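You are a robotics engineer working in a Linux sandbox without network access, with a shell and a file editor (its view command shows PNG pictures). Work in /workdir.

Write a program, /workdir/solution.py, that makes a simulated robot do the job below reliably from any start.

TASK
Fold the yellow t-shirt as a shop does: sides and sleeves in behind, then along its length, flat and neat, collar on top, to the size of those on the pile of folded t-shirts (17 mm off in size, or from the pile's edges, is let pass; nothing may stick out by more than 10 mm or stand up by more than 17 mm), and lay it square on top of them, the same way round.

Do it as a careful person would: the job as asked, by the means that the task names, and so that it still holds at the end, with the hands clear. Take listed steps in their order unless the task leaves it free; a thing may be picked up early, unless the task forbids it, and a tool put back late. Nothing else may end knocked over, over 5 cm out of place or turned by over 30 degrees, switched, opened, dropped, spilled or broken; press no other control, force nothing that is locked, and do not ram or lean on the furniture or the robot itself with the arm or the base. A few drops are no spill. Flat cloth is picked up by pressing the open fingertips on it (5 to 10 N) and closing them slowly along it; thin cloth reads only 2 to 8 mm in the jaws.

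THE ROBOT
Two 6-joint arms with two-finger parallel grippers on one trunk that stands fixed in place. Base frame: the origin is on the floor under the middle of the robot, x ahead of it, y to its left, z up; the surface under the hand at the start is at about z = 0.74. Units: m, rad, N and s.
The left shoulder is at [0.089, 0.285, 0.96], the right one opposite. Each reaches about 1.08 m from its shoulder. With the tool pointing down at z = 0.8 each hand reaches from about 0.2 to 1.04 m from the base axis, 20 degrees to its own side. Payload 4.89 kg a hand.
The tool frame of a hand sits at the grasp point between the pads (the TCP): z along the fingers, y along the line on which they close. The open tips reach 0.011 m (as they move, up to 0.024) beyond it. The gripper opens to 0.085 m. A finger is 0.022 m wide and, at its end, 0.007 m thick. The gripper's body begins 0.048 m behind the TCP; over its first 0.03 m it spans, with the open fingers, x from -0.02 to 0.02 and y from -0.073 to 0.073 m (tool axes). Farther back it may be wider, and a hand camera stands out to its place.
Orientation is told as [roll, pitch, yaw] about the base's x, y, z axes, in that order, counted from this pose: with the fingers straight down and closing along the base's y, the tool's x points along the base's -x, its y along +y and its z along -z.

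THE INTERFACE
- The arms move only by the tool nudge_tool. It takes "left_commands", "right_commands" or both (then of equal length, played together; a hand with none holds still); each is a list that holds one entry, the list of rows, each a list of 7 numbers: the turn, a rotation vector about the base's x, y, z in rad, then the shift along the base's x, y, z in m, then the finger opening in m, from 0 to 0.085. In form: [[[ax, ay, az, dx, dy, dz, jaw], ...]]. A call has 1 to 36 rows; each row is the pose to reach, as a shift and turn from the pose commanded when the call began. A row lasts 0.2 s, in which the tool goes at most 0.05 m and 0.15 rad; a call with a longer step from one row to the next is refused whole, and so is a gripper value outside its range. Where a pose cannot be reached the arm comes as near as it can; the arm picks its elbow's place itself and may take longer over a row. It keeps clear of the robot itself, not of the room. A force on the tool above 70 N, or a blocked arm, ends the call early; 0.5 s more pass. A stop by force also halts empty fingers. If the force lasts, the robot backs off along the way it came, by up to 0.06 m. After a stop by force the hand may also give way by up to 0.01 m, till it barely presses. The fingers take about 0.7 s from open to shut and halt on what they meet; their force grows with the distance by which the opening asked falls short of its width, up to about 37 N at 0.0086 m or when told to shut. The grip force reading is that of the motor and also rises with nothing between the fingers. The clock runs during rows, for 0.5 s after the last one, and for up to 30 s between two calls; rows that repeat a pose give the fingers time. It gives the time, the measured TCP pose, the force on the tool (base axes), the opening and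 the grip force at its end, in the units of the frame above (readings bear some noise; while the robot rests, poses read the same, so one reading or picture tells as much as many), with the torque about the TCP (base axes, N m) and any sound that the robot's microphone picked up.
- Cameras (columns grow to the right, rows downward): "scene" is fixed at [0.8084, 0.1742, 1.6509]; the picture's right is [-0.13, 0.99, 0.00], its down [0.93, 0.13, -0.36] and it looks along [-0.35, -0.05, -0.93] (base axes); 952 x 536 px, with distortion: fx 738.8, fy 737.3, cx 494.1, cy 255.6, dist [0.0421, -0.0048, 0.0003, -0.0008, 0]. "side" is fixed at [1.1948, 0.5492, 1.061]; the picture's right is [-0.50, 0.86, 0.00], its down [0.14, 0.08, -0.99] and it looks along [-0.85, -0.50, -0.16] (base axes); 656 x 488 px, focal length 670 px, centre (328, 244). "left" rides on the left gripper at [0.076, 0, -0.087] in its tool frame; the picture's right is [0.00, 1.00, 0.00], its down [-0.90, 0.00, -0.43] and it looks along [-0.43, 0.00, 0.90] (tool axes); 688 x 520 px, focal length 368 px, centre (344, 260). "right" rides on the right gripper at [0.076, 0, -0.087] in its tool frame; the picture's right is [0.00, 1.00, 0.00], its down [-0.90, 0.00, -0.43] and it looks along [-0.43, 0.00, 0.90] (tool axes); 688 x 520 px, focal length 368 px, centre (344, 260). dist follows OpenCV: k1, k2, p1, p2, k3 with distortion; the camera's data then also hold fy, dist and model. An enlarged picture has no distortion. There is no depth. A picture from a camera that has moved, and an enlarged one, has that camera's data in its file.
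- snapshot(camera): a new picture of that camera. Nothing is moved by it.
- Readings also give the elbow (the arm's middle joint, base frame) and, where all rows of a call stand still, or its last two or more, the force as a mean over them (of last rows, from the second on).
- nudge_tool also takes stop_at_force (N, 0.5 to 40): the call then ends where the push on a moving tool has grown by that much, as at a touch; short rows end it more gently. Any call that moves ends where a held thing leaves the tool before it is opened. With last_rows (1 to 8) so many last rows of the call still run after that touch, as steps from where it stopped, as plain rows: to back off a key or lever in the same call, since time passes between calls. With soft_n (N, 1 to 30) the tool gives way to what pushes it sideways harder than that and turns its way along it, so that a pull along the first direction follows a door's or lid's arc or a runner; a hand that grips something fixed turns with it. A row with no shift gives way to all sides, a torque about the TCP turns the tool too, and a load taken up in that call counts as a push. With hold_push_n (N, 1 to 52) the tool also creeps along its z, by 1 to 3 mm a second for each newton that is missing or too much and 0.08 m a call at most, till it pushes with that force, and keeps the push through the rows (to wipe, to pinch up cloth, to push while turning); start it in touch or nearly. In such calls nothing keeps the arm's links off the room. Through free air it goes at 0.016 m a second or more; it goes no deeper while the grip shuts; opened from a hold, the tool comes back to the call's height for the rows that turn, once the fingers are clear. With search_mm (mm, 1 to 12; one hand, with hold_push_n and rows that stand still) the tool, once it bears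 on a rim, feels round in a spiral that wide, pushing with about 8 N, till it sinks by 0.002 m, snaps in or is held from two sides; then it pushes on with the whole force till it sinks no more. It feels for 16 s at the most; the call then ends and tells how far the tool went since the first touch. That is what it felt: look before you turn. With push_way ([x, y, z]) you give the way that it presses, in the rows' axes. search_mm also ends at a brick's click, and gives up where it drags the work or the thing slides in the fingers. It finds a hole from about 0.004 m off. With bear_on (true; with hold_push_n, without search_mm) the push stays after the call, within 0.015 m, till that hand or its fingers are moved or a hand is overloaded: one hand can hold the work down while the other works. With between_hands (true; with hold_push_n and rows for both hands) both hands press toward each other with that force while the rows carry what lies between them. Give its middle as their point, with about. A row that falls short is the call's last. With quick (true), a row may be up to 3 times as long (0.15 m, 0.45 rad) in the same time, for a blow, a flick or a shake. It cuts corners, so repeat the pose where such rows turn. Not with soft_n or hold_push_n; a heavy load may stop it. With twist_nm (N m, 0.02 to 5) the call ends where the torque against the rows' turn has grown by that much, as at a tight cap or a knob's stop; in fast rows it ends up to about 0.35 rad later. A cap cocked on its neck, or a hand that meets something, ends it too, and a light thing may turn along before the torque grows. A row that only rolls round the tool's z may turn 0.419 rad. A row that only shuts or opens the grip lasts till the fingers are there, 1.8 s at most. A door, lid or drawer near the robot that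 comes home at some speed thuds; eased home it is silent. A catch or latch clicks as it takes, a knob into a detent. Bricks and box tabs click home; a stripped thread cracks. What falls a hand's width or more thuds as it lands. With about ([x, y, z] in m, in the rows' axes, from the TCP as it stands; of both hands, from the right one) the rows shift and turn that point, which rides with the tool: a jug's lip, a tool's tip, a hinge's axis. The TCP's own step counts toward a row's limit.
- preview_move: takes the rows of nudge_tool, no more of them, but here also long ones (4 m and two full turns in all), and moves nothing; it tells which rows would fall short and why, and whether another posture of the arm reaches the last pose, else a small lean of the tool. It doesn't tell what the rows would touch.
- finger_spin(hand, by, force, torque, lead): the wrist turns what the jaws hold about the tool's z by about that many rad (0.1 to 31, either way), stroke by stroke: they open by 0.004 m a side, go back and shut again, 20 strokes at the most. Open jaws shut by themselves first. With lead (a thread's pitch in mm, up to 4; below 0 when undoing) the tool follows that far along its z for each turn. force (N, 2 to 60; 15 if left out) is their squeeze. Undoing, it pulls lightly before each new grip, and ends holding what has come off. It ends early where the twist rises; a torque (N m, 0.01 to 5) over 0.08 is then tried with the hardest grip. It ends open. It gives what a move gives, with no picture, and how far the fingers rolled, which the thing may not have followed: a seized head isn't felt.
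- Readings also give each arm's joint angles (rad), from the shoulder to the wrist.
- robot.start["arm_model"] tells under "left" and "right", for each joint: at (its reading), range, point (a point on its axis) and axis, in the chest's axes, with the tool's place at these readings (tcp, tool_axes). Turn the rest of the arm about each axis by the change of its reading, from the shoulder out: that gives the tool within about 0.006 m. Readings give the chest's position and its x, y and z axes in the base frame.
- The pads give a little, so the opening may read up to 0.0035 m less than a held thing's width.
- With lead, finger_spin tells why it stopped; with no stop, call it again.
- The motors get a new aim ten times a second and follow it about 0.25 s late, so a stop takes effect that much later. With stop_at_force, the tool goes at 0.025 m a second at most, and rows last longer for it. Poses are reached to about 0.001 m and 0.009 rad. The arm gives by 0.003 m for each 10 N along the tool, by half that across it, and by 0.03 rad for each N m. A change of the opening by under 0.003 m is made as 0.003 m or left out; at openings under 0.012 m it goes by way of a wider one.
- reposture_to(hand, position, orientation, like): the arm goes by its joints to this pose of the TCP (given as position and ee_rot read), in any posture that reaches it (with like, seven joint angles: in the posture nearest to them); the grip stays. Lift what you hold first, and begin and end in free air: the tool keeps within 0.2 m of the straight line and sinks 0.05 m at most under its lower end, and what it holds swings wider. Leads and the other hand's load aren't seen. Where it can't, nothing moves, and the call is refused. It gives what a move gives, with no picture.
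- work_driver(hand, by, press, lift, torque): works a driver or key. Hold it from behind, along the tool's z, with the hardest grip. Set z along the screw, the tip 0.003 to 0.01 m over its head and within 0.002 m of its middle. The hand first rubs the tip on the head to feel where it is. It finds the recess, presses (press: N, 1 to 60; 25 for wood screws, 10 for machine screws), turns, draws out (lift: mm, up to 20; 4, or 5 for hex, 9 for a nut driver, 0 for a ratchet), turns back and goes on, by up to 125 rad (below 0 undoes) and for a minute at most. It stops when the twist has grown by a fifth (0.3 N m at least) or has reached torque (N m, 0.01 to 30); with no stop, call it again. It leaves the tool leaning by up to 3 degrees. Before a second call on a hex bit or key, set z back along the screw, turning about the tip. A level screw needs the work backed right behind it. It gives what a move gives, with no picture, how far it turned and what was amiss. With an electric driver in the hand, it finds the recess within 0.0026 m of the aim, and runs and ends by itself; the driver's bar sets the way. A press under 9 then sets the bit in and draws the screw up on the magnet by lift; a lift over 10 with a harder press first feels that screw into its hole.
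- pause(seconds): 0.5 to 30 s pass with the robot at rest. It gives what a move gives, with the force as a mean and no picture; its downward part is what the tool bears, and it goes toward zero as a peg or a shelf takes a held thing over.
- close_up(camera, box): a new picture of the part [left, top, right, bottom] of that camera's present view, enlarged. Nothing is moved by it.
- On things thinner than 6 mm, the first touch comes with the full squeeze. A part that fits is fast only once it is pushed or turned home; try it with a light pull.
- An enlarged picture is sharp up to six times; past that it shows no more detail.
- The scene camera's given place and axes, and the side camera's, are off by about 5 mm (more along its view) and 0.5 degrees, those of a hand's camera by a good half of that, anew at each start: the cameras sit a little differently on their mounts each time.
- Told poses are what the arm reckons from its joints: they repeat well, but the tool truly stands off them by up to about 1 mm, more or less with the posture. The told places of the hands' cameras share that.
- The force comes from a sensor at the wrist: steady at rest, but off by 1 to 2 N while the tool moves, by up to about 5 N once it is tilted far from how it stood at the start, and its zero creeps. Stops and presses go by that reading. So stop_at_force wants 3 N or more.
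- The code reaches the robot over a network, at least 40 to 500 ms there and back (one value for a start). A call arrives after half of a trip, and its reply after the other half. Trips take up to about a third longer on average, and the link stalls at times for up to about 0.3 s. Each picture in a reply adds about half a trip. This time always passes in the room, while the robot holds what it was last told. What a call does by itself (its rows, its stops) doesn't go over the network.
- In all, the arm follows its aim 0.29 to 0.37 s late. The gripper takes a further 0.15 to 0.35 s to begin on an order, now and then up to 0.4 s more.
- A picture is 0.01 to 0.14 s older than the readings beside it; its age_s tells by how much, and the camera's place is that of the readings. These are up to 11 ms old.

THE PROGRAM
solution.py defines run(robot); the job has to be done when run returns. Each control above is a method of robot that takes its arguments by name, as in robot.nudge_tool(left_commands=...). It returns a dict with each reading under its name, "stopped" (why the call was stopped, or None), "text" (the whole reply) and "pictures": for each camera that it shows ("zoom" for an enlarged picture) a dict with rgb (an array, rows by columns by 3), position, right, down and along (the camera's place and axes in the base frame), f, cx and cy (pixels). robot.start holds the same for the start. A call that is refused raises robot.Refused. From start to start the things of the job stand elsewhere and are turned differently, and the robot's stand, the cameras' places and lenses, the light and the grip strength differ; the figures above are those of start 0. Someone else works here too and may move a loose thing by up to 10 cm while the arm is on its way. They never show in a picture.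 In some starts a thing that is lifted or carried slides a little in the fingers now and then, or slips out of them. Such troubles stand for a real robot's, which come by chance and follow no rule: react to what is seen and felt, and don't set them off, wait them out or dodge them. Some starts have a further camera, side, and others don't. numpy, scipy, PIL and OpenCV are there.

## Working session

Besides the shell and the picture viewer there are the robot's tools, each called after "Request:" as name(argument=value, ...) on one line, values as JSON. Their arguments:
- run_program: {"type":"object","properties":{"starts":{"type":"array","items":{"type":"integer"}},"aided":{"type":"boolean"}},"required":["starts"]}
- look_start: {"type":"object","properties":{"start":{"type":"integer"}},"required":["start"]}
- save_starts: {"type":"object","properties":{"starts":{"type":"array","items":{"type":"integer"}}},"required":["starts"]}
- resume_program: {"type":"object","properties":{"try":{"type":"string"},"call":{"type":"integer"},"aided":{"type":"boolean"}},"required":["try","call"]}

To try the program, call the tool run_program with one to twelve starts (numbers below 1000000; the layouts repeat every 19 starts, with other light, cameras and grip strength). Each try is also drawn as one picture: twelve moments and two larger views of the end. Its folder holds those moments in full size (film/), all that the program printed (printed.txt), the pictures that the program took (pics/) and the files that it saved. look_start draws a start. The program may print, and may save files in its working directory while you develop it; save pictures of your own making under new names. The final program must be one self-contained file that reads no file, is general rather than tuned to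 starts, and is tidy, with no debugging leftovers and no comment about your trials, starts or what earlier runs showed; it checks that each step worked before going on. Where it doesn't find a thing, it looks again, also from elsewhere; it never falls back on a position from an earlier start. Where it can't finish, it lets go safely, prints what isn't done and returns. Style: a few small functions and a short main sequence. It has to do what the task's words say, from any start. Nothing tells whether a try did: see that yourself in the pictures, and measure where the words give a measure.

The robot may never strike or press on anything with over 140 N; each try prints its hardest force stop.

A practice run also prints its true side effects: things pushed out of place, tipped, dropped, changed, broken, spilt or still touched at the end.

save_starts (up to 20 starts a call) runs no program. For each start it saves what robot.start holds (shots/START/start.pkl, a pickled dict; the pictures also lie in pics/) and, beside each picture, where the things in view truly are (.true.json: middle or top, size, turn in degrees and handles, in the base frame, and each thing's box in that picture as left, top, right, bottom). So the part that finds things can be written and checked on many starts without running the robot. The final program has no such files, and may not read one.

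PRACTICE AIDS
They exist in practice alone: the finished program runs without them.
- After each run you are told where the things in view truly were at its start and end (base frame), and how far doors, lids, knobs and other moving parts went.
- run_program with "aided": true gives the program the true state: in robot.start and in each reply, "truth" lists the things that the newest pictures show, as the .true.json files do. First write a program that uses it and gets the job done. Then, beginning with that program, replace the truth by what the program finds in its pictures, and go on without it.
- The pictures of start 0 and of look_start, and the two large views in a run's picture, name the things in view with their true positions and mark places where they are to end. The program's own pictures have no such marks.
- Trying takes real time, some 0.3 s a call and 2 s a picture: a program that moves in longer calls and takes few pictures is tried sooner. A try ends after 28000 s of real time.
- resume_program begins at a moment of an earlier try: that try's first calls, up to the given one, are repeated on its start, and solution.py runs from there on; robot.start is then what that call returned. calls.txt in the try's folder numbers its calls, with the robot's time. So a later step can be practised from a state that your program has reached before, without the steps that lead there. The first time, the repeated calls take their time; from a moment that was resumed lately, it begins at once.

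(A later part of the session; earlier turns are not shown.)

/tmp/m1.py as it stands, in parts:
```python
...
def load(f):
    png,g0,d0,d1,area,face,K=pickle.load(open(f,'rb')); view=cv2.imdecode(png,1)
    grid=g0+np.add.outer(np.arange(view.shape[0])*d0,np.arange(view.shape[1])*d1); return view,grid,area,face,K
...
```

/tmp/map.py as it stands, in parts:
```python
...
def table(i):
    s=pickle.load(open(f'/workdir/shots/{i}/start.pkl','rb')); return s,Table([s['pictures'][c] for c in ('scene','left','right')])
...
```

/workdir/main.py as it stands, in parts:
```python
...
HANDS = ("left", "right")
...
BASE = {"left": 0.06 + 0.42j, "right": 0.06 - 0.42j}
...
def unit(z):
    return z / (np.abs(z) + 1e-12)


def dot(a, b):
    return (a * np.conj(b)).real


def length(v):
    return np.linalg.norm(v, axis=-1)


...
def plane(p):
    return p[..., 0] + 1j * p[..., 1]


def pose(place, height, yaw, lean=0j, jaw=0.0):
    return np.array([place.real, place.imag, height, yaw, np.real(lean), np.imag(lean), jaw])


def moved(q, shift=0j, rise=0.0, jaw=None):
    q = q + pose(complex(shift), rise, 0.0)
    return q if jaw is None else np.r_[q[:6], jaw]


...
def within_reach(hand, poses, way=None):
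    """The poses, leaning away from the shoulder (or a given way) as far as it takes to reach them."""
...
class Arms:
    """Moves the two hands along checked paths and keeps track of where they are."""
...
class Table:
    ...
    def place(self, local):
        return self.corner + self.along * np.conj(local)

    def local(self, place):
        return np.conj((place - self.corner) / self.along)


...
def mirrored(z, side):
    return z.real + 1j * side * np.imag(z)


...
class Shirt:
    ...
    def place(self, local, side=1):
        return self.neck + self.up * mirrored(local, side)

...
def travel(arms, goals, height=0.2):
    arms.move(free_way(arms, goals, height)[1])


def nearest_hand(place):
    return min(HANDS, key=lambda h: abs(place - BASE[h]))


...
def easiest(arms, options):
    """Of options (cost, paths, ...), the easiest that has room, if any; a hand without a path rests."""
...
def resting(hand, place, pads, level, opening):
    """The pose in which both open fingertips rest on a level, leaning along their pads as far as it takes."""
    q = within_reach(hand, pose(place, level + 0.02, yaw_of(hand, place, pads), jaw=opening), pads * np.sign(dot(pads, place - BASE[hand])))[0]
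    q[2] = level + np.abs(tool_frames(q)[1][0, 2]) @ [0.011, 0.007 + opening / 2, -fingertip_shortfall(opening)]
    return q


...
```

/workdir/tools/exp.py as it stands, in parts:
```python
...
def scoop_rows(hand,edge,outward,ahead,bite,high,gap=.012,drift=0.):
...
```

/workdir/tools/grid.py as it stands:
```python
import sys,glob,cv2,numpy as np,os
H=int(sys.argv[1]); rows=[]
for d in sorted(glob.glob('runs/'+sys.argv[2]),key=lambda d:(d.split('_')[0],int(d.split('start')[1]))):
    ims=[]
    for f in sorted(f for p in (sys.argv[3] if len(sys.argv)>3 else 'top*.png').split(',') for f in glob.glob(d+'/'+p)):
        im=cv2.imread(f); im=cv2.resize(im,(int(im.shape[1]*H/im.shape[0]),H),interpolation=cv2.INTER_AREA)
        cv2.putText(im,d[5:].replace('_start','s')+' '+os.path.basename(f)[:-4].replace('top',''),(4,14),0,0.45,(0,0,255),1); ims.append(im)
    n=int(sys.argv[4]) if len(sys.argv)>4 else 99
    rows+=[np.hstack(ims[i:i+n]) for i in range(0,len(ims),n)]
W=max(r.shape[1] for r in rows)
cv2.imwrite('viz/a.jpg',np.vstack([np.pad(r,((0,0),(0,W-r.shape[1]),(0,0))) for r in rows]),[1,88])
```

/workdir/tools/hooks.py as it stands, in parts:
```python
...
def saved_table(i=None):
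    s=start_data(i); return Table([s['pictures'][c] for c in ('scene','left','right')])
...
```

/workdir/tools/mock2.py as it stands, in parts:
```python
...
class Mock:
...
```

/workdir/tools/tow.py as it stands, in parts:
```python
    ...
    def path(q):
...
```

```bash
cd /workdir && cat runs/038_start2/solution.py && grep -v '^      K' runs/038_start2/log.txt | cut -c1-200 | tail -50; ls runs/038_start2; cat tools/last.sh; cat tools/mock3.py; cat /tmp/m1.py
```

```text
import sys; sys.path.insert(0,'/workdir/tools')
from exp import *
import pickle
def run(robot):
    arms,pile,b=cached(robot)
    sg=np.sign(dot(1j*pile.up,arms.table.along)); pull=np.exp(1j*np.radians(180-54))
    main.slide(arms,b.place(-.015),b.up,pile.place(-.015-.32*mirrored(pull,sg)),np.angle(pile.up/b.up),.01)
    b=look(arms,pile.up,.018,'lined'); pickle.dump(b,open('/tmp/bundle2c.pkl','wb')); say('RESUME AT',S.n)
    tow4(arms,b,pile,[(.26,.07),(.21,.11),(.15,.128),(.06,.128),(.026,.105),(.008,.08),(0,.058)],-.072+0j,1j,pull,peek=4)
    b=onpile(arms,pile,pile.up)
begin Sat Dec 26 10:14:48 2026
   SLIDE (0.34+0.22j) (0.43+0.39j) 0.03
[1 t=271.3 w=5] travel<press<slide | l [0.6748, 0.0651, 0.8186] F[-0.6, 0.0, -0.1] j0.0792 | r [0.4073, -0.6568, 1.0845] F[0.7, 0.3, -0.3] j0.0852 
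[2 t=274.7 w=23] press<slide | l [0.6752, 0.0653, 0.7619] F[-0.3, 0.1, 2.1] j0.0796 stopped in row 7 (left hand): the force on the tool changed by as much as was asked; the commanded pose now li
[3 t=277.1 w=51] slide | l [0.8579, 0.0124, 0.7607] F[-1.6, 0.8, 4.0] j0.0796 
[4 t=278.9 w=62] slide | l [0.8584, 0.0128, 0.8388] F[-0.3, 0.2, -0.7] j0.0792 
[5 t=284.4 w=65] travel<survey<see_yellow | l [0.4063, 0.6569, 1.0842] F[-0.1, -0.2, -0.5] j0.0852 | r [0.634, -0.0533, 1.1633] F[-0.4, 0.4, -1.0] j0.0852 
[6] snapshot {'camera': 'right'} survey<see_yellow<look
[7 t=286.1 w=68] travel<survey<see_yellow | l [0.4066, 0.6571, 1.0846] F[-0.2, 0.1, -0.4] j0.0852 | r [0.6246, -0.0628, 1.1637] F[0.4, -0.3, 0.3] j0.0852 
[8] snapshot {'camera': 'right'} survey<see_yellow<look
[9 t=290.4 w=73] travel<look_down_on<see_yellow | l [0.8019, 0.0429, 1.097] F[0.0, -0.1, -0.6] j0.0852 | r [0.4069, -0.6563, 1.0848] F[0.6, -0.5, 0.4] j0.0852 
[10] snapshot {'camera': 'left'} look_down_on<see_yellow<look
   BOX lined 0.214 x 0.184 extent [-0.111 -0.093  0.099] top 0.785 local (0.436+0.404j)
   MARKS lined hem(72,45,12) hem(63,-11,14) cuff(15,32,16) cuff(-50,18,14) neck(100,5,2)
RESUME AT 10
   PINCH {'left': ((0.5+0.308j), 'lean 0.20')}
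[11 t=293.2 w=77] travel<pinch<tow4 | l [0.8485, 0.1219, 0.8765] F[-1.2, -0.7, -0.1] j0.0345 | r [0.4069, -0.6567, 1.0845] F[-0.4, -0.1, 0.0] j0.0852 
[12 t=295.0 w=83] pinch<tow4 | l [0.849, 0.1224, 0.7679] F[-0.9, 0.0, 3.6] j0.0345 
[13 t=297.1 w=105] pinch<tow4 | l [0.8464, 0.1182, 0.7674] F[-1.8, 0.1, 6.0] j0.0068 
[14 t=299.1 w=125] tow4 | l [0.8275, 0.2905, 0.892] F[-0.7, -1.1, -0.9] j0.006 
[15] close_up {'camera': 'side', 'box': [80, 248, 313, 423]} side_at<tow4
[16 t=301.2 w=150] tow4 | l [0.8112, 0.4358, 0.8225] F[-0.3, -0.5, 0.6] j0.006 
[17 t=302.5 w=169] let_go<tow4 | l [0.8109, 0.4356, 0.8233] F[-0.5, -0.3, -0.1] j0.02 
[18 t=304.1 w=185] let_go<tow4 | l [0.8082, 0.4597, 0.9132] F[-0.7, -0.2, -1.0] j0.02 
[19] snapshot {'camera': 'side'} top<tow4
   TOP landed 82
[20 t=308.2 w=190] travel<survey<see_yellow | l [0.4066, 0.6569, 1.0841] F[-0.4, 0.4, -0.5] j0.0852 | r [0.6329, -0.053, 1.163] F[-0.7, 1.4, -0.9] j0.0852 
[21] snapshot {'camera': 'right'} survey<see_yellow<onpile
[22 t=310.2 w=192] travel<survey<see_yellow | l [0.4071, 0.6567, 1.0846] F[-0.4, 0.5, -0.3] j0.0852 | r [0.6253, -0.0625, 1.1641] F[0.2, -0.7, 0.2] j0.0852 
[23] snapshot {'camera': 'right'} survey<see_yellow<onpile
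[24 t=315.0 w=197] travel<look_down_on<see_yellow | l [0.83, 0.3262, 1.1047] F[-0.2, 0.4, -0.4] j0.0852 | r [0.4071, -0.6563, 1.0843] F[0.1, -0.3, -0.4] j0.0852 
[25] snapshot {'camera': 'left'} look_down_on<see_yellow<onpile
   BOX onpile 0.216 x 0.192 extent [-0.109 -0.098  0.103] top 0.822 local (0.642+0.157j)
   RESULT off (up,side) mm (1.8+4.5j) turn 1.4 misfit 15
   MARKS onpile hem(77,50,51) hem(64,-20,54) cuff(19,26,56) cuff(-48,20,57) neck(99,5,43)
[26] close_up {'camera': 'side', 'box': [1, 267, 241, 447]} side_at<onpile
   PILES onpile [('blue', [0.839, 0.322, 0.771], None), ('green', [0.855, 0.324, 0.75], None)]
calls.txt
film
film.png
log.txt
pics
printed.txt
solution.py
top01_lined.png
top02_vmid.png
top03_onpile.png
top04_vonpile.png
cd /workdir; date; d=$(ls -d runs/0* | tail -1); echo $d; grep -v "   K \|snapshot\|survey\|close_up\|look_down\|^begin\|travel" $d/log.txt | cut -c1-${1:-150}; python3 tools/grid.py ${2:-330} "$(basename $d)" 'top*.png' 5
"""dry run with a synthetic cloth: python3 tools/mock3.py START..."""
import sys,os,pickle,glob,json,time; sys.path[:0]=['/workdir/tools','/workdir']
import numpy as np, cv2
from mock2 import Mock,R0
import solution, hooks; from hooks import *
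G=np.add.outer(np.arange(-0.1,1.4,0.001),1j*np.arange(-1,1,0.001))
def look(im,z): return cv2.remap(im,((z.imag+1)*1000).astype(np.float32),((z.real+0.1)*1000).astype(np.float32),cv2.INTER_NEAREST)
def poly(z): return cv2.fillPoly(np.zeros(G.shape,np.uint8),[np.c_[(z.imag+1)*1000,(z.real+.1)*1000].round().astype(np.int32)],1)
half=np.array([z for _,z in HALF_OUTLINE]); OUT=np.r_[half,np.conj(half[::-1])]
W=SimpleNamespace()
def flat(neck,up,face): W.mask=poly(neck+up*OUT); W.face=face; W.print=neck-0.15*up; W.h=0.003; W.heap=None
class M(Mock):
    def snapshot(s,camera):
        if camera not in HANDS: return dict(s.st)
        R=s.R[camera]; pos=s.p[camera]+R@[0.076,0,-0.087]
        p=dict(position=pos,right=R@[0,1,0],down=R@[-.9026,0,-.4305],along=R@[-.4305,0,.9026],f=368,cx=344,cy=260)
        c,r=np.meshgrid(np.arange(688),np.arange(520)); d=p['along']+((c-344)/368)[...,None]*p['right']+((r-260)/368)[...,None]*p['down']
        hit=lambda h:plane(pos+d*((TABLE_Z+h-pos[2])/np.minimum(d[...,2],-1e-3))[...,None])
        im=np.full((520,688,3),(190,185,175),np.uint8)
        z=hit(0.033); on=look(W.pile,z)>0; im[on]=(60,90,170); im[on&(abs(z-W.pc)<0.03)]=(200,60,60)
        z=hit(W.h); on=look(W.mask,z)>0; im[on]=(220,170,40)
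        if W.face: im[on&(abs(z-W.print)<0.03)]=(30,60,160)
        p['rgb']=im; return dict(s.st,pictures={camera:p})
def laid(r,arms,plan):
    if plan.body is None:
        k=np.argmin([abs(plane(q)-W.cuff) for q in plan.grips.values()]); sg=SIDE[list(plan.grips)[k]]
        cuff=plan.end+sg*0.25*plan.turned
        for side in (1,-1):
            a,b=mirrored(CUFF_TOP,side),mirrored(HEM_CORNER,-side)
            up=-sg*plan.turned/unit(b-a); neck=cuff-up*a
            if dot(neck-plan.end,plan.forward)<0: break
        flat(neck,up,side*W.sg>0); W.mask*=(dot(G-plan.end,plan.forward)<0.02)
    else: flat(plan.end+0.085*plan.forward,plan.forward,not W.face)
def planned(r,arms,edges,crease,square,*a): W.crease=crease
def slid(r,arms,place,along,goal,turn,level): W.mask=look(W.mask,(G-goal)*np.exp(-1j*turn)+place); W.print=goal+(W.print-place)*np.exp(1j*turn); W.heap=W.heap and (W.heap[0],goal+(W.heap[1]-place)*np.exp(1j*turn),W.heap[2]); W.cuff=goal+(W.cuff-place)*np.exp(1j*turn)
wrap(main,'plan_fold',planned); wrap(main,'slide',slid)
def folded(r,arms,plan):
    crease,square=W.crease,plan[3]
    if len(plan[1])==1 and not W.__dict__.pop('half',0): W.half=1; W.mask=W.mask*((dot(G-crease,square)<0)|(abs(G-plane(list(plan[1].values())[0][0]))>0.17)).astype(np.uint8)
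    else:
        keep=dot(G-crease,square)<0; W.mask=(W.mask|look(W.mask,G-2*dot(G-crease,square)*square))*keep.astype(np.uint8)
def stacked(r,arms,bundle,pile,*a,**k): W.mask=look(W.mask,(G-pile.centre)/pile.up*bundle.up+bundle.centre); W.h=.05
wrap(main,'lay_out',laid); wrap(main,'fold',folded); wrap(main,'stack',stacked)
for st in map(int,sys.argv[1:]):
    d=f'/tmp/runs/999_start{st}'; os.makedirs(d,exist_ok=True); os.chdir(d); os.system('rm -f *'); S.k=S.n=0; np.random.seed(st); W.sg=1 if st%38<19 else -1
    seen=pickle.load(open(f'/workdir/runs/025_start{st%19}/seen.pkl','rb')); P=seen['pile']; W.pile=poly(P.points); W.pc=P.centre
    W.mask=poly(seen['shirt'][2].points); W.face=False; W.h=0.003; W.print=0; W.heap=None
    m=M(st,[]); t=time.time()
    real=main.see_shirt; first=[1]
    def see(arms,before=None):
        r=real(arms,before)
        if first:
            first.clear(); r=Shirt(*seen['shirt']); a,b=max(combinations(r.corners(),2),key=lambda ab:abs(ab[0][0]-ab[1][0])+ab[0][2]+ab[1][2]); W.cuff=min((a[0],b[0]),key=lambda z:S.arms.table.local(z).real)
            return r
        return r
    main.see_shirt=see; solution.run(m); main.see_shirt=real
    print('=====',st,'clock',m.st['clock'],'cpu %.0f'%(time.time()-t),flush=True); os.system(r'grep -v "^\[" log.txt | grep -v "   K " | grep -v "^begin\|WHY" | uniq -c | cut -c5- | sed "s/{.neck.*//" | cut -c1-170 | head -40')
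import sys,glob,pickle; sys.path.insert(0,'/workdir')
import main; from main import *
def load(f):
    png,g0,d0,d1,area,face,K=pickle.load(open(f,'rb')); view=cv2.imdecode(png,1)
    grid=g0+np.add.outer(np.arange(view.shape[0])*d0,np.arange(view.shape[1])*d1); return view,grid,area,face,K
def collar(patch,neck,up):
    w=PATTERN.weight.copy(); PATTERN.weight=w*np.isin(PATTERN.part,('neck','shoulder'))*(abs(PATTERN.points.imag)<.1)
    r=settle_pattern(patch,cKDTree(space(patch.points)),neck,up); sc=[r[2][(PATTERN.weight>0)&(PATTERN.side==s)].mean() for s in (1,-1)]; PATTERN.weight=w
    return r[0],r[1],sc
if __name__=='__main__':
  ims=[]
  for f in sorted(glob.glob('/tmp/ds/*.pkl')):
    view,grid,area,face,K=load(f)
    if face or area<.125: continue
    patch=largest_patch(is_yellow(view),grid); s=Shirt(view,grid,patch)
    neck,up,sc=collar(patch,s.neck,s.up); hem=sum(s.hem_corners.values())/2; ax=unit(neck-hem); z=(patch.points-neck)/ax
    wid=[np.ptp(z.imag[abs(z.real-x)<.004]) for x in (-.25,-.33)]
    cuff=(z.imag.max(),-z.imag.min()); hl=np.degrees(np.angle((s.hem_corners[1]-s.hem_corners[-1])/(1j*ax)))
    print(f[8:-4],'%s m%3.0f a%.3f collar %.2f %.2f skew %4.1f hemskew %4.1f len %.3f hem %.3f wid %.3f %.3f cuff %.3f %.3f'%('ok' if s.lies_flat() else '--',s.match,s.area,*sc,np.degrees(np.angle(up/ax)),hl,abs(neck-hem),abs(s.hem_corners[1]-s.hem_corners[-1]),*wid,*cuff))
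    g=neck+ax*np.add.outer(np.arange(.03,-.47,-.002),1j*np.arange(.27,-.27,-.002))
    rows,cols=(((g-grid[0,0])/(e-grid[0,0])).real.astype(np.float32) for e in (grid[1,0],grid[0,1]))
    im=cv2.remap(cv2.GaussianBlur(view,(0,0),.7),cols,rows,1)[...,::-1].copy(); cv2.putText(im,f[8:-4].replace('_start','s'),(2,245),0,.5,(0,0,255),1); ims.append(im)
  ims+=[ims[0]*0]*(-len(ims)%7)
  cv2.imwrite('/workdir/viz/a.jpg',np.vstack([np.hstack(ims[i:i+7]) for i in range(0,len(ims),7)]))
```

```bash
cd /workdir && python3 tools/grid.py 420 '038_start2' 'top*.png' 4; python3 - <<'E'
import json,glob
for f in sorted(glob.glob('/workdir/shots/0/pics/*scene.true.json'))[:1]:
    print(json.dumps(json.load(open(f)))[:2500])
E
cat runs/038_start2/printed.txt | tail -30
```

```text
{"time_s": 0.0, "things": [{"name": "yellow t-shirt", "centre": [0.686, 0.063, 0.766], "corners": [[0.622, 0.161, 0.745], [0.588, 0.041, 0.771], [0.706, -0.071, 0.747], [0.782, 0.126, 0.748]], "top_z": 0.813, "own_corners": [[0.696, 0.046, 0.741], [0.706, 0.113, 0.741], [0.712, 0.154, 0.745], [0.691, -0.036, 0.741]], "lies_open": 0.24, "neck": [0.759, 0.152, 0.741], "box": [302, 333, 519, 510]}, {"name": "folded blue t-shirt", "centre": [0.931, 0.26, 0.771], "size": [0.189, 0.229, 0.021], "yaw": -137.0, "tilt": 0, "foot_top_z": [0.761, 0.782]}]}
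```

View /workdir/viz/a.jpg

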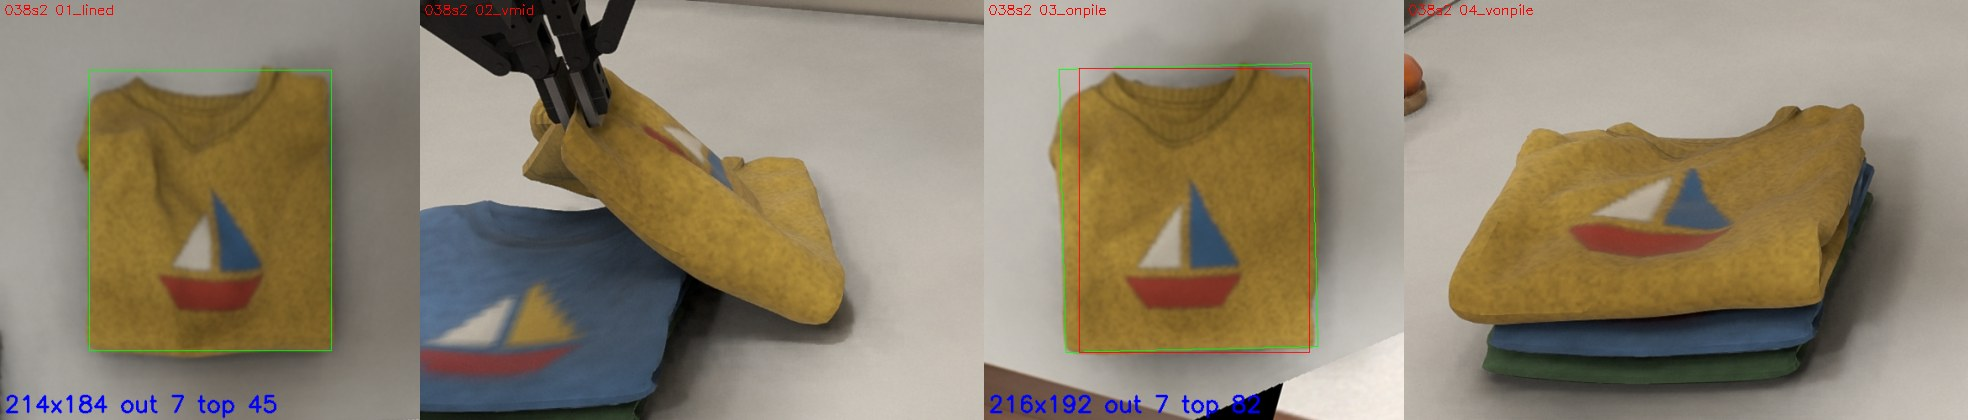

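```bash
cd /workdir && cat tools/mock2.py && cat > /tmp/towfeas.py <<'E'
import sys,pickle,time; sys.path[:0]=['/workdir/tools','/workdir']
from hooks import *
from exp import scoop_rows
import hooks; hooks.say=lambda *a:None
from mock2 import Mock
CL=[(.26,.07),(.21,.11),(.15,.128),(.06,.128),(.026,.105),(.008,.08),(0,.058)]
for st in range(19):
    seen=pickle.load(open(f'/workdir/runs/025_start{st}/seen.pkl','rb')); pile=seen['pile']; table=saved_table(st)
    arms=Arms(Mock(st,[]),table); main.travel(arms,{})
    hand=nearest_hand(pile.centre); sg=np.sign(dot(1j*pile.up,table.along)); out=[]
    for ang in (126,118,110):
        pull=pile.up*mirrored(np.exp(1j*np.radians(ang)),sg); side=pile.up*1j*sg
        at=-.015-.08*np.tan(np.radians(ang-90)); d=.26/np.sin(np.radians(ang))
        end=pile.place(at+.084j*sg); edge=end+.008*side-d*pull; opts=[]
        for ahead in (1j*side,-1j*side):
            cl=scoop_rows(hand,edge,side,ahead,.022,.008)
            c=[pose(end-s*d/.32*pull,h,cl[0][3],-(.1+s)*pull) for s,h in CL]
            opts.append((0,{hand:cl+[moved(cl[-1],.02*pull,.015)]+c}))
        b=main.easiest(arms,opts); lean=max(length(within_reach(hand,np.array(b[1][hand][:1]))[:,4:6])) if b else 9
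        leanend=max(length(within_reach(hand,np.array(b[1][hand][-1:]))[:,4:6])) if b else 9
        goal=pile.place(-.015)-d*pull
        ls={h:length(main.resting(h,goal,unit(goal-BASE[h]),.01,.08)[4:6]) for h in HANDS}
        out.append('%d: lean %.2f/%.2f slide L%.2f R%.2f v%.2f'%(ang,lean,leanend,ls['left'],ls['right'],table.local(goal).imag))
    print(st,hand[0],np.round(table.local(pile.centre),2),'%.0f'%np.degrees(np.angle(np.conj(pile.up/table.along))),' | '.join(out),flush=True)
E
mkdir -p /tmp/runs/999_start0 && cd /tmp/runs/999_start0 && python3 /tmp/towfeas.py
```

```text
import sys,os,pickle,glob,json; sys.path[:0]=['/workdir/tools','/workdir']
import numpy as np, geo
from base import ik,Rot,R0,norm,HANDS
class Mock:
    class Refused(Exception): pass
    def __init__(s,i,pics):
        s.start=pickle.load(open(f'/workdir/shots/{i%19}/start.pkl','rb')); s.st=dict(s.start); s.pics=pics; s.k=0
        s.start['truth']=[t for f in glob.glob(f'/workdir/shots/{i%19}/pics/*.true.json') for t in json.load(open(f))['things']]
        s.p={h:np.array(s.start[h+'_position']) for h in HANDS}; s.R={h:R0 for h in HANDS}; s.st['stopped']=None
    def nudge_tool(s,**kw):
        for h in HANDS:
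            if h+'_commands' not in kw: continue
            rows=np.array(kw[h+'_commands'][0]); n=len(rows); assert 0<n<=36
            P=s.p[h]+rows[:,3:6]; R=Rot.from_rotvec(rows[:,:3]).as_matrix()@s.R[h]
            dp=norm(np.diff(np.vstack([s.p[h],P]),axis=0)); RR=np.concatenate([s.R[h][None],R])
            dr=Rot.from_matrix(RR[1:]@RR[:-1].transpose(0,2,1)).magnitude(); q=3 if kw.get('quick') else 1
            assert dp.max()<=0.05*q and dr.max()<=0.15*q,(dp.max(),dr.max())
            k=ik(h,P,R)
            if k['D'].max()>0.812 or abs(k['q6']).max()>3.0: print('   REACH',h,k['D'].max(),abs(k['q6']).max())
            s.p[h],s.R[h]=P[-1],R[-1]
            s.st[h+'_position']=P[-1].round(4).tolist(); s.st[h+'_ee_rot']=Rot.from_matrix(R[-1]@R0.T).as_euler('xyz').tolist(); s.st[h+'_gripper_width']=max(rows[-1,6],0.004)
        s.st['clock']=round(s.st['clock']+0.2*n+0.7,1)
        return dict(s.st)
    def snapshot(s,camera):
        p=geo.loadpic(s.pics[s.k%len(s.pics)]); s.k+=1
        return dict(s.st,pictures={camera:p})
    def close_up(s,camera,box): return dict(s.st,pictures={'zoom':{'rgb':np.zeros((9,9,3),np.uint8)}})
    def pause(s,seconds): return dict(s.st)
if __name__=='__main__':
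    st=int(sys.argv[1]); d=f'/tmp/runs/999_start{st}'; os.makedirs(d,exist_ok=True)
    pics=[os.path.abspath(f) for a in sys.argv[2:] for f in sorted(glob.glob('/workdir/runs/'+a)) if '/000_' not in f]
    os.chdir(d); open('log.txt','w')
    import solution
    m=Mock(st,pics); solution.run(m); print('clock',m.st['clock']); os.system(r'grep -v "^\[" log.txt | grep -v "   K " | grep -v "^right_\|^left_\|^chest\|^clock" | cut -c1-600')Traceback (most recent call last):
  File "/tmp/towfeas.py", line 8, in <module>
    seen=pickle.load(open(f'/workdir/runs/025_start{st}/seen.pkl','rb')); pile=seen['pile']; table=saved_table(st)
                     ~~~~^^^^^^^^^^^^^^^^^^^^^^^^^^^^^^^^^^^^^^^^^^^^^^
FileNotFoundError: [Errno 2] No such file or directory: '/workdir/runs/025_start0/seen.pkl'
```

```bash
cd /workdir && ls runs/*/seen.pkl; grep -h "   PILE " runs/036_start*/log.txt runs/026_start*/log.txt | uniq | head -30; python3 - <<'E'
import json,glob
for st in range(19):
    T={}
    for f in glob.glob(f'/workdir/shots/{st}/pics/*.true.json'):
        for t in json.load(open(f))['things']: T[t['name']]=t
    print(st,[(n,t['centre'],t.get('yaw')) for n,t in T.items() if 'folded' in n])
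E
```

```text
runs/025_start10/seen.pkl
runs/025_start12/seen.pkl
runs/025_start13/seen.pkl
runs/025_start18/seen.pkl
runs/025_start2/seen.pkl
runs/025_start3/seen.pkl
runs/025_start4/seen.pkl
runs/025_start5/seen.pkl
runs/025_start6/seen.pkl
runs/025_start7/seen.pkl
runs/025_start8/seen.pkl
runs/025_start9/seen.pkl
   PILE (0.931+0.264j) local (0.663+0.269j) yaw -137.0 size 0.218 0.176 h 0.034
   PILE (0.931+0.264j) local (0.663+0.27j) yaw -137.0 size 0.218 0.176 h 0.034
   PILE (0.945+0.331j) local (0.717+0.188j) yaw -127.1 size 0.217 0.177 h 0.036
   PILE (0.945+0.331j) local (0.717+0.188j) yaw -127.3 size 0.217 0.176 h 0.036
   PILE (0.927+0.24j) local (0.631+0.284j) yaw -120.4 size 0.217 0.176 h 0.030
   PILE (0.927+0.24j) local (0.631+0.285j) yaw -120.4 size 0.218 0.176 h 0.028
   PILE (0.867+0.313j) local (0.644+0.291j) yaw -148.0 size 0.219 0.177 h 0.032
   PILE (0.93+0.261j) local (0.649+0.167j) yaw -119.0 size 0.216 0.176 h 0.036
   PILE (0.947+0.261j) local (0.66+0.179j) yaw -122.3 size 0.218 0.176 h 0.034
   PILE (0.913+0.236j) local (0.623+0.225j) yaw -124.0 size 0.217 0.176 h 0.034
   PILE (0.912+0.237j) local (0.623+0.224j) yaw -124.2 size 0.216 0.175 h 0.036
   PILE (0.927+0.24j) local (0.631+0.285j) yaw -120.4 size 0.217 0.176 h 0.030
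   PILE (0.921+0.239j) local (0.626+0.282j) yaw -118.8 size 0.217 0.176 h 0.030
   PILE (0.95+0.267j) local (0.678+0.184j) yaw -116.7 size 0.216 0.174 h 0.036
   PILE (0.95+0.267j) local (0.679+0.185j) yaw -116.6 size 0.217 0.176 h 0.034
   PILE (0.954+0.242j) local (0.663+0.205j) yaw -153.1 size 0.217 0.177 h 0.038
   PILE (0.954+0.242j) local (0.664+0.206j) yaw -153.0 size 0.219 0.178 h 0.036
   PILE (0.955+0.242j) local (0.664+0.206j) yaw -153.2 size 0.219 0.178 h 0.036
   PILE (0.835+0.323j) local (0.637+0.156j) yaw -119.4 size 0.217 0.177 h 0.034
   PILE (0.836+0.323j) local (0.637+0.156j) yaw -119.4 size 0.217 0.176 h 0.034
   PILE (0.97+0.314j) local (0.718+0.218j) yaw -144.8 size 0.216 0.176 h 0.032
   PILE (0.972+0.314j) local (0.719+0.219j) yaw -144.9 size 0.218 0.177 h 0.028
   PILE (0.913+0.237j) local (0.623+0.225j) yaw -124.0 size 0.217 0.175 h 0.034
   PILE (0.912+0.236j) local (0.622+0.225j) yaw -124.0 size 0.216 0.175 h 0.036
0 [('folded blue t-shirt', [0.931, 0.26, 0.771], -137.0)]
1 [('folded blue t-shirt', [0.946, 0.327, 0.771], -128.0)]
2 []
3 []
4 []
5 []
6 []
7 []
8 []
9 []
10 []
11 [('folded blue t-shirt', [0.923, 0.245, 0.771], -149.0), ('folded green t-shirt', [0.93, 0.238, 0.75], -152.0)]
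12 []
13 []
14 [('folded blue t-shirt', [0.863, 0.312, 0.771], -148.0)]
15 [('folded blue t-shirt', [0.882, 0.325, 0.771], -151.0), ('folded green t-shirt', [0.889, 0.318, 0.75], -153.0)]
16 [('folded blue t-shirt', [0.931, 0.263, 0.771], -120.0), ('folded green t-shirt', [0.946, 0.264, 0.75], -122.0)]
17 []
18 []
```

```bash
cd /workdir && for s in $(seq 0 18); do echo -n "$s "; grep -h "   PILE " runs/0*_start$s/log.txt runs/0*_start$((s+19))/log.txt 2>/dev/null | tail -1; echo; done | grep -v '^$'
```

```text
0    PILE (0.931+0.264j) local (0.663+0.27j) yaw -137.0 size 0.218 0.176 h 0.034
1    PILE (0.945+0.331j) local (0.717+0.188j) yaw -127.3 size 0.217 0.176 h 0.036
2    PILE (0.834+0.325j) local (0.631+0.172j) yaw -119.5 size 0.217 0.176 h 0.032
3    PILE (0.971+0.314j) local (0.719+0.218j) yaw -144.7 size 0.217 0.176 h 0.030
4    PILE (0.912+0.237j) local (0.623+0.224j) yaw -124.2 size 0.216 0.175 h 0.036
5 
6    PILE (0.955-0.188j) local (0.725+0.238j) yaw -171.2 size 0.217 0.176 h 0.038
7 
8    PILE (0.977-0.523j) local (0.691+0.273j) yaw 166.9 size 0.220 0.180 h 0.032
9 
10    PILE (0.927+0.24j) local (0.631+0.285j) yaw -120.4 size 0.218 0.176 h 0.028
11 
12    PILE (0.95+0.267j) local (0.679+0.185j) yaw -116.6 size 0.217 0.176 h 0.034
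13    PILE (0.953+0.241j) local (0.663+0.205j) yaw -153.2 size 0.218 0.178 h 0.038
14    PILE (0.867+0.313j) local (0.644+0.291j) yaw -148.0 size 0.219 0.177 h 0.032
15 
16    PILE (0.947+0.261j) local (0.66+0.179j) yaw -122.3 size 0.218 0.176 h 0.034
17 
18 
```

```bash
cd /tmp/runs/999_start0 && python3 - <<'E'
import re
s=open('/tmp/towfeas.py').read()
s=s.replace("seen=pickle.load(open(f'/workdir/runs/025_start{st}/seen.pkl','rb')); pile=seen['pile']; table=saved_table(st)",
"""table=saved_table(st); K={0:(.931+.264j,-137),1:(.945+.331j,-127),11:(.923+.245j,-149),14:(.867+.313j,-148),15:(.882+.325j,-151),16:(.931+.263j,-120)}
    if st==17: continue
    if st in K:
        pile=Box.__new__(Box); pile.centre=K[st][0]; pile.up=1j*np.exp(1j*np.radians(K[st][1]))
    else: pile=pickle.load(open(f'/workdir/runs/025_start{st}/seen.pkl','rb'))['pile']""")
open('/tmp/towfeas.py','w').write(s)
E
python3 /tmp/towfeas.py
```

```text
0 l (0.66+0.27j) 92 126: lean 0.18/0.10 slide L0.07 R0.00 v0.43 | 118: lean 0.20/0.10 slide L0.00 R0.00 v0.38 | 110: lean 0.20/0.09 slide L0.00 R0.00 v0.34
1 l (0.72+0.19j) 82 126: lean 0.20/0.10 slide L0.20 R0.26 v0.40 | 118: lean 0.19/0.10 slide L0.01 R0.18 v0.35 | 110: lean 0.20/0.10 slide L0.00 R0.11 v0.30
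2 l (0.64+0.16j) 76 126: lean 0.20/0.10 slide L0.00 R0.00 v0.39 | 118: lean 0.20/0.10 slide L0.00 R0.00 v0.34 | 110: lean 0.20/0.10 slide L0.00 R0.00 v0.30
3 l (0.72+0.22j) 102 126: lean 0.17/0.18 slide L0.00 R0.02 v0.34 | 118: lean 0.20/0.20 slide L0.00 R0.01 v0.29 | 110: lean 0.20/0.23 slide L0.00 R0.01 v0.24
4 l (0.62+0.23j) 81 126: lean 0.21/0.10 slide L0.27 R0.00 v0.44 | 118: lean 0.19/0.10 slide L0.07 R0.00 v0.39 | 110: lean 0.20/0.10 slide L0.00 R0.00 v0.34
5 r (0.69+0.19j) 117 126: lean 0.20/0.25 slide L0.42 R0.00 v0.22 | 118: lean 0.20/0.21 slide L0.31 R0.00 v0.18 | 110: lean 0.20/0.19 slide L0.23 R0.00 v0.14
6 r (0.73+0.24j) 86 126: lean 0.20/0.51 slide L0.55 R0.00 v0.43 | 118: lean 0.20/0.49 slide L0.35 R0.00 v0.38 | 110: lean 0.20/0.48 slide L0.20 R0.00 v0.34
7 r (0.69+0.29j) 75 126: lean 0.20/0.15 slide L1.20 R0.00 v0.53 | 118: lean 0.20/0.15 slide L1.20 R0.00 v0.48 | 110: lean 0.20/0.16 slide L1.20 R0.00 v0.44
8 r (0.69+0.28j) 107 126: lean 0.20/0.50 slide L1.20 R0.00 v0.37 | 118: lean 0.20/0.48 slide L1.20 R0.00 v0.32 | 110: lean 0.20/0.47 slide L1.20 R0.00 v0.28
9 r (0.7+0.2j) 77 126: lean 0.20/0.16 slide L1.20 R0.00 v0.43 | 118: lean 0.20/0.17 slide L1.20 R0.00 v0.38 | 110: lean 0.20/0.17 slide L1.20 R0.00 v0.34
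10 l (0.63+0.28j) 76 126: lean 0.28/0.10 slide L0.42 R0.15 v0.52 | 118: lean 0.21/0.10 slide L0.20 R0.04 v0.47 | 110: lean 0.20/0.10 slide L0.03 R0.00 v0.42
11 l (0.64+0.18j) 104 126: lean 0.20/0.09 slide L0.00 R0.00 v0.29 | 118: lean 0.20/0.10 slide L0.00 R0.00 v0.24 | 110: lean 0.20/0.10 slide L0.00 R0.00 v0.20
12 l (0.68+0.18j) 70 126: lean 0.39/0.10 slide L0.64 R0.44 v0.44 | 118: lean 0.27/0.10 slide L0.37 R0.29 v0.39 | 110: lean 0.21/0.10 slide L0.18 R0.17 v0.35
13 l (0.66+0.21j) 110 126: lean 0.20/0.18 slide L0.00 R0.00 v0.28 | 118: lean 0.20/0.21 slide L0.00 R0.00 v0.24 | 110: lean 0.20/0.23 slide L0.00 R0.00 v0.20
14 l (0.64+0.29j) 103 126: lean 0.20/0.10 slide L0.00 R0.00 v0.40 | 118: lean 0.20/0.10 slide L0.00 R0.00 v0.35 | 110: lean 0.20/0.10 slide L0.00 R0.00 v0.31
15 l (0.67+0.18j) 106 126: lean 0.20/0.10 slide L0.00 R0.00 v0.28 | 118: lean 0.20/0.10 slide L0.00 R0.00 v0.23 | 110: lean 0.20/0.10 slide L0.00 R0.00 v0.18
16 l (0.65+0.17j) 75 126: lean 0.28/0.10 slide L0.42 R0.24 v0.40 | 118: lean 0.21/0.10 slide L0.20 R0.12 v0.35 | 110: lean 0.20/0.10 slide L0.04 R0.03 v0.31
18 r (0.63+0.28j) 90 126: lean 0.20/0.18 slide L1.20 R0.00 v0.46 | 118: lean 0.20/0.18 slide L1.20 R0.00 v0.40 | 110: lean 0.20/0.18 slide L1.20 R0.00 v0.36
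```

```bash
cd /workdir && cat > /tmp/cal.py <<'E'
import sys,re,glob,ast; sys.path[:0]=['/workdir/tools','/workdir']
import hooks; from hooks import *
for d in sorted(glob.glob('/workdir/runs/036_*')):
    st=int(d.split('start')[1]); T=saved_table(st); K=None; out={}
    for l in open(d+'/log.txt'):
        if l.startswith('      K'):
            m=re.match(r'\s+K (\[\[.*\]\]) n (\[.*?\]) top',l); K=(np.array(ast.literal_eval(m[1])),np.array(ast.literal_eval(m[2])))
        m=re.match(r'\s+BOX (strip|bundle) (\S+) x (\S+) .* local \((.*)\)',l)
        if m: out[m[1]]=(float(m[2]),float(m[3]),T.place(complex(m[4])),K)
    if 'bundle' not in out: continue
    L,W,c,(P,n)=out['strip']; up=unit(plane(n)-plane(P[:2]).mean()); top=dot(c+up*L/2-plane(n),up)
    L2,W2,c2,(P2,n2)=out['bundle']
    print(st,'strip %.3f x %.3f top-neck %.0f | neck-crease %.0f -> bundle %.0f x %.0f, top-neck %.0f, neck to fold %.0f'%(L,W,1000*top,1000*(.252-top),1000*L2,1000*W2,1000*(L2/2+dot(plane(n2)-c2,up)),1000*(L2/2-dot(plane(n2)-c2,up))))
E
cd /tmp/runs/999_start0 && python3 /tmp/cal.py; cd /workdir; python3 tools/grid.py 300 '036_*' 'top*strip.png,top*bundle.png' 6
```

```text
0 strip 0.430 x 0.176 top-neck 17 | neck-crease 235 -> bundle 220 x 188, top-neck 15, neck to fold 205
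1 strip 0.436 x 0.175 top-neck 21 | neck-crease 231 -> bundle 215 x 181, top-neck 10, neck to fold 205
10 strip 0.441 x 0.179 top-neck 29 | neck-crease 223 -> bundle 207 x 181, top-neck 9, neck to fold 198
16 strip 0.422 x 0.175 top-neck 25 | neck-crease 227 -> bundle 238 x 184, top-neck 51, neck to fold 187
4 strip 0.436 x 0.175 top-neck 21 | neck-crease 231 -> bundle 223 x 179, top-neck 6, neck to fold 217
```

View /workdir/viz/a.jpg

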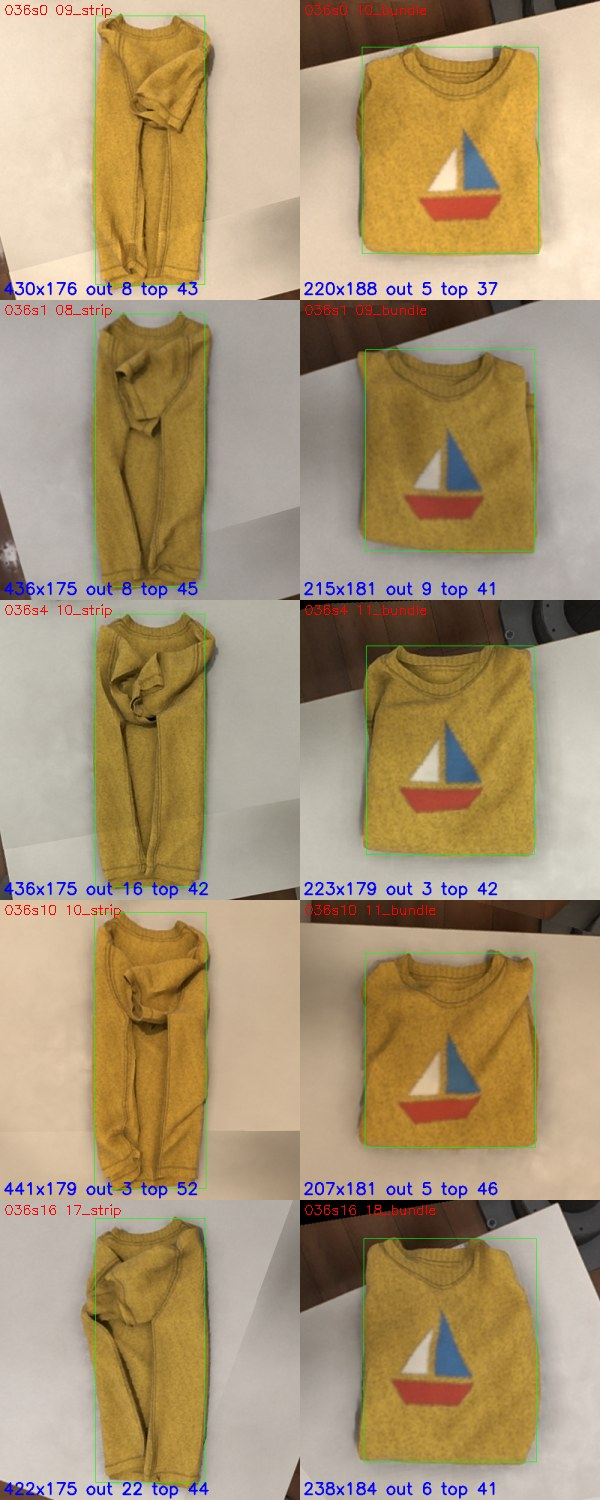

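```bash
cd /workdir && cp main.py tools/main_v38.py && python3 /tmp/m1.py 2>&1 | cut -c1-150
```

```text
026_start10_03 -- m238 a0.135 collar 0.97 0.96 skew  3.0 hemskew  1.2 len 0.423 hem 0.302 wid 0.308 0.306 cuff 0.189 0.213
026_start10_05 ok m308 a0.141 collar 0.96 0.98 skew  1.6 hemskew -0.8 len 0.426 hem 0.303 wid 0.311 0.313 cuff 0.237 0.230
026_start12_03 ok m263 a0.136 collar 0.88 0.87 skew  0.9 hemskew -1.8 len 0.411 hem 0.297 wid 0.299 0.295 cuff 0.244 0.206
026_start13_03 ok m276 a0.138 collar 0.94 0.85 skew  0.4 hemskew -0.5 len 0.421 hem 0.288 wid 0.298 0.298 cuff 0.248 0.210
026_start13_13 -- m223 a0.128 collar 0.77 0.80 skew  1.7 hemskew  3.1 len 0.399 hem 0.280 wid 0.309 0.306 cuff 0.191 0.217
026_start13_15 ok m306 a0.144 collar 0.93 0.96 skew -0.7 hemskew -3.0 len 0.427 hem 0.301 wid 0.314 0.315 cuff 0.241 0.237
026_start2_03 ok m260 a0.135 collar 0.84 0.74 skew  0.7 hemskew  1.2 len 0.417 hem 0.297 wid 0.303 0.305 cuff 0.192 0.238
026_start3_03 ok m323 a0.140 collar 0.95 0.99 skew  0.4 hemskew  1.6 len 0.424 hem 0.295 wid 0.306 0.305 cuff 0.245 0.230
026_start4_03 ok m270 a0.134 collar 0.87 0.87 skew  1.9 hemskew  3.1 len 0.418 hem 0.285 wid 0.301 0.302 cuff 0.243 0.203
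027_start13_03 ok m271 a0.138 collar 0.94 0.84 skew -1.1 hemskew  0.5 len 0.420 hem 0.269 wid 0.299 0.295 cuff 0.248 0.214
027_start21_03 -- m231 a0.138 collar 0.79 0.83 skew  2.5 hemskew  1.4 len 0.420 hem 0.302 wid 0.300 0.303 cuff 0.234 0.208
027_start21_05 ok m239 a0.137 collar 0.84 0.84 skew  2.4 hemskew  6.4 len 0.408 hem 0.293 wid 0.302 0.299 cuff 0.235 0.217
027_start2_03 -- m249 a0.138 collar 0.78 0.93 skew  3.6 hemskew -0.3 len 0.418 hem 0.302 wid 0.308 0.309 cuff 0.225 0.221
027_start2_05 ok m265 a0.140 collar 0.91 0.93 skew  2.7 hemskew -1.7 len 0.419 hem 0.291 wid 0.311 0.308 cuff 0.227 0.246
027_start3_03 -- m264 a0.133 collar 0.76 0.83 skew  0.4 hemskew  0.8 len 0.403 hem 0.305 wid 0.295 0.302 cuff 0.232 0.235
027_start3_05 ok m275 a0.139 collar 0.96 0.96 skew  4.8 hemskew  5.7 len 0.415 hem 0.287 wid 0.305 0.300 cuff 0.235 0.244
027_start6_06 ok m266 a0.147 collar 0.94 0.80 skew -0.1 hemskew  1.9 len 0.435 hem 0.305 wid 0.323 0.316 cuff 0.254 0.217
036_start0_03 -- m265 a0.135 collar 0.87 0.71 skew -4.0 hemskew -2.4 len 0.405 hem 0.300 wid 0.297 0.303 cuff 0.224 0.237
036_start0_05 ok m309 a0.139 collar 0.89 0.88 skew  0.5 hemskew -1.7 len 0.415 hem 0.291 wid 0.310 0.315 cuff 0.239 0.228
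036_start10_03 -- m261 a0.136 collar 0.95 0.88 skew -1.4 hemskew  1.9 len 0.412 hem 0.294 wid 0.300 0.302 cuff 0.236 0.231
036_start10_05 -- m246 a0.137 collar 0.68 0.60 skew -11.5 hemskew  4.0 len 0.408 hem 0.299 wid 0.303 0.307 cuff 0.257 0.225
036_start10_07 ok m265 a0.132 collar 0.95 0.92 skew -3.0 hemskew -4.9 len 0.405 hem 0.297 wid 0.304 0.300 cuff 0.203 0.231
036_start14_03 -- m226 a0.135 collar 0.61 0.59 skew  3.4 hemskew  1.7 len 0.406 hem 0.262 wid 0.291 0.294 cuff 0.225 0.252
036_start14_05 -- m204 a0.137 collar 0.94 0.50 skew -5.0 hemskew -1.8 len 0.417 hem 0.277 wid 0.301 0.301 cuff 0.208 0.233
036_start14_07 -- m229 a0.136 collar 0.91 0.92 skew  5.8 hemskew  0.6 len 0.418 hem 0.300 wid 0.304 0.306 cuff 0.218 0.205
036_start14_09 -- m223 a0.137 collar 0.74 0.84 skew  2.4 hemskew  1.9 len 0.412 hem 0.289 wid 0.306 0.309 cuff 0.228 0.205
036_start14_11 -- m262 a0.138 collar 0.85 0.87 skew  1.8 hemskew  1.1 len 0.413 hem 0.292 wid 0.306 0.306 cuff 0.238 0.234
036_start14_13 -- m228 a0.135 collar 0.84 0.81 skew  3.3 hemskew  3.5 len 0.415 hem 0.304 wid 0.303 0.306 cuff 0.228 0.192
036_start16_03 -- m220 a0.138 collar 0.90 0.63 skew -1.4 hemskew  0.8 len 0.417 hem 0.283 wid 0.294 0.300 cuff 0.228 0.240
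036_start16_10 -- m276 a0.139 collar 0.90 0.56 skew -2.9 hemskew -8.3 len 0.404 hem 0.305 wid 0.308 0.285 cuff 0.235 0.242
036_start16_14 ok m268 a0.134 collar 0.90 0.92 skew  4.0 hemskew -5.1 len 0.412 hem 0.311 wid 0.319 0.322 cuff 0.208 0.253
036_start1_03 -- m257 a0.136 collar 0.86 0.69 skew -1.2 hemskew  2.7 len 0.411 hem 0.306 wid 0.301 0.305 cuff 0.236 0.231
036_start1_05 ok m296 a0.139 collar 0.94 0.94 skew  3.3 hemskew  2.0 len 0.421 hem 0.297 wid 0.304 0.305 cuff 0.227 0.248
036_start4_03 -- m221 a0.133 collar 0.87 0.63 skew  0.9 hemskew -2.0 len 0.403 hem 0.291 wid 0.287 0.298 cuff 0.230 0.219
036_start4_05 -- m226 a0.134 collar 0.84 0.70 skew  4.9 hemskew  4.2 len 0.409 hem 0.289 wid 0.302 0.303 cuff 0.233 0.205
036_start4_07 ok m253 a0.137 collar 0.92 0.92 skew  1.5 hemskew -0.0 len 0.418 hem 0.307 wid 0.304 0.312 cuff 0.205 0.205
```

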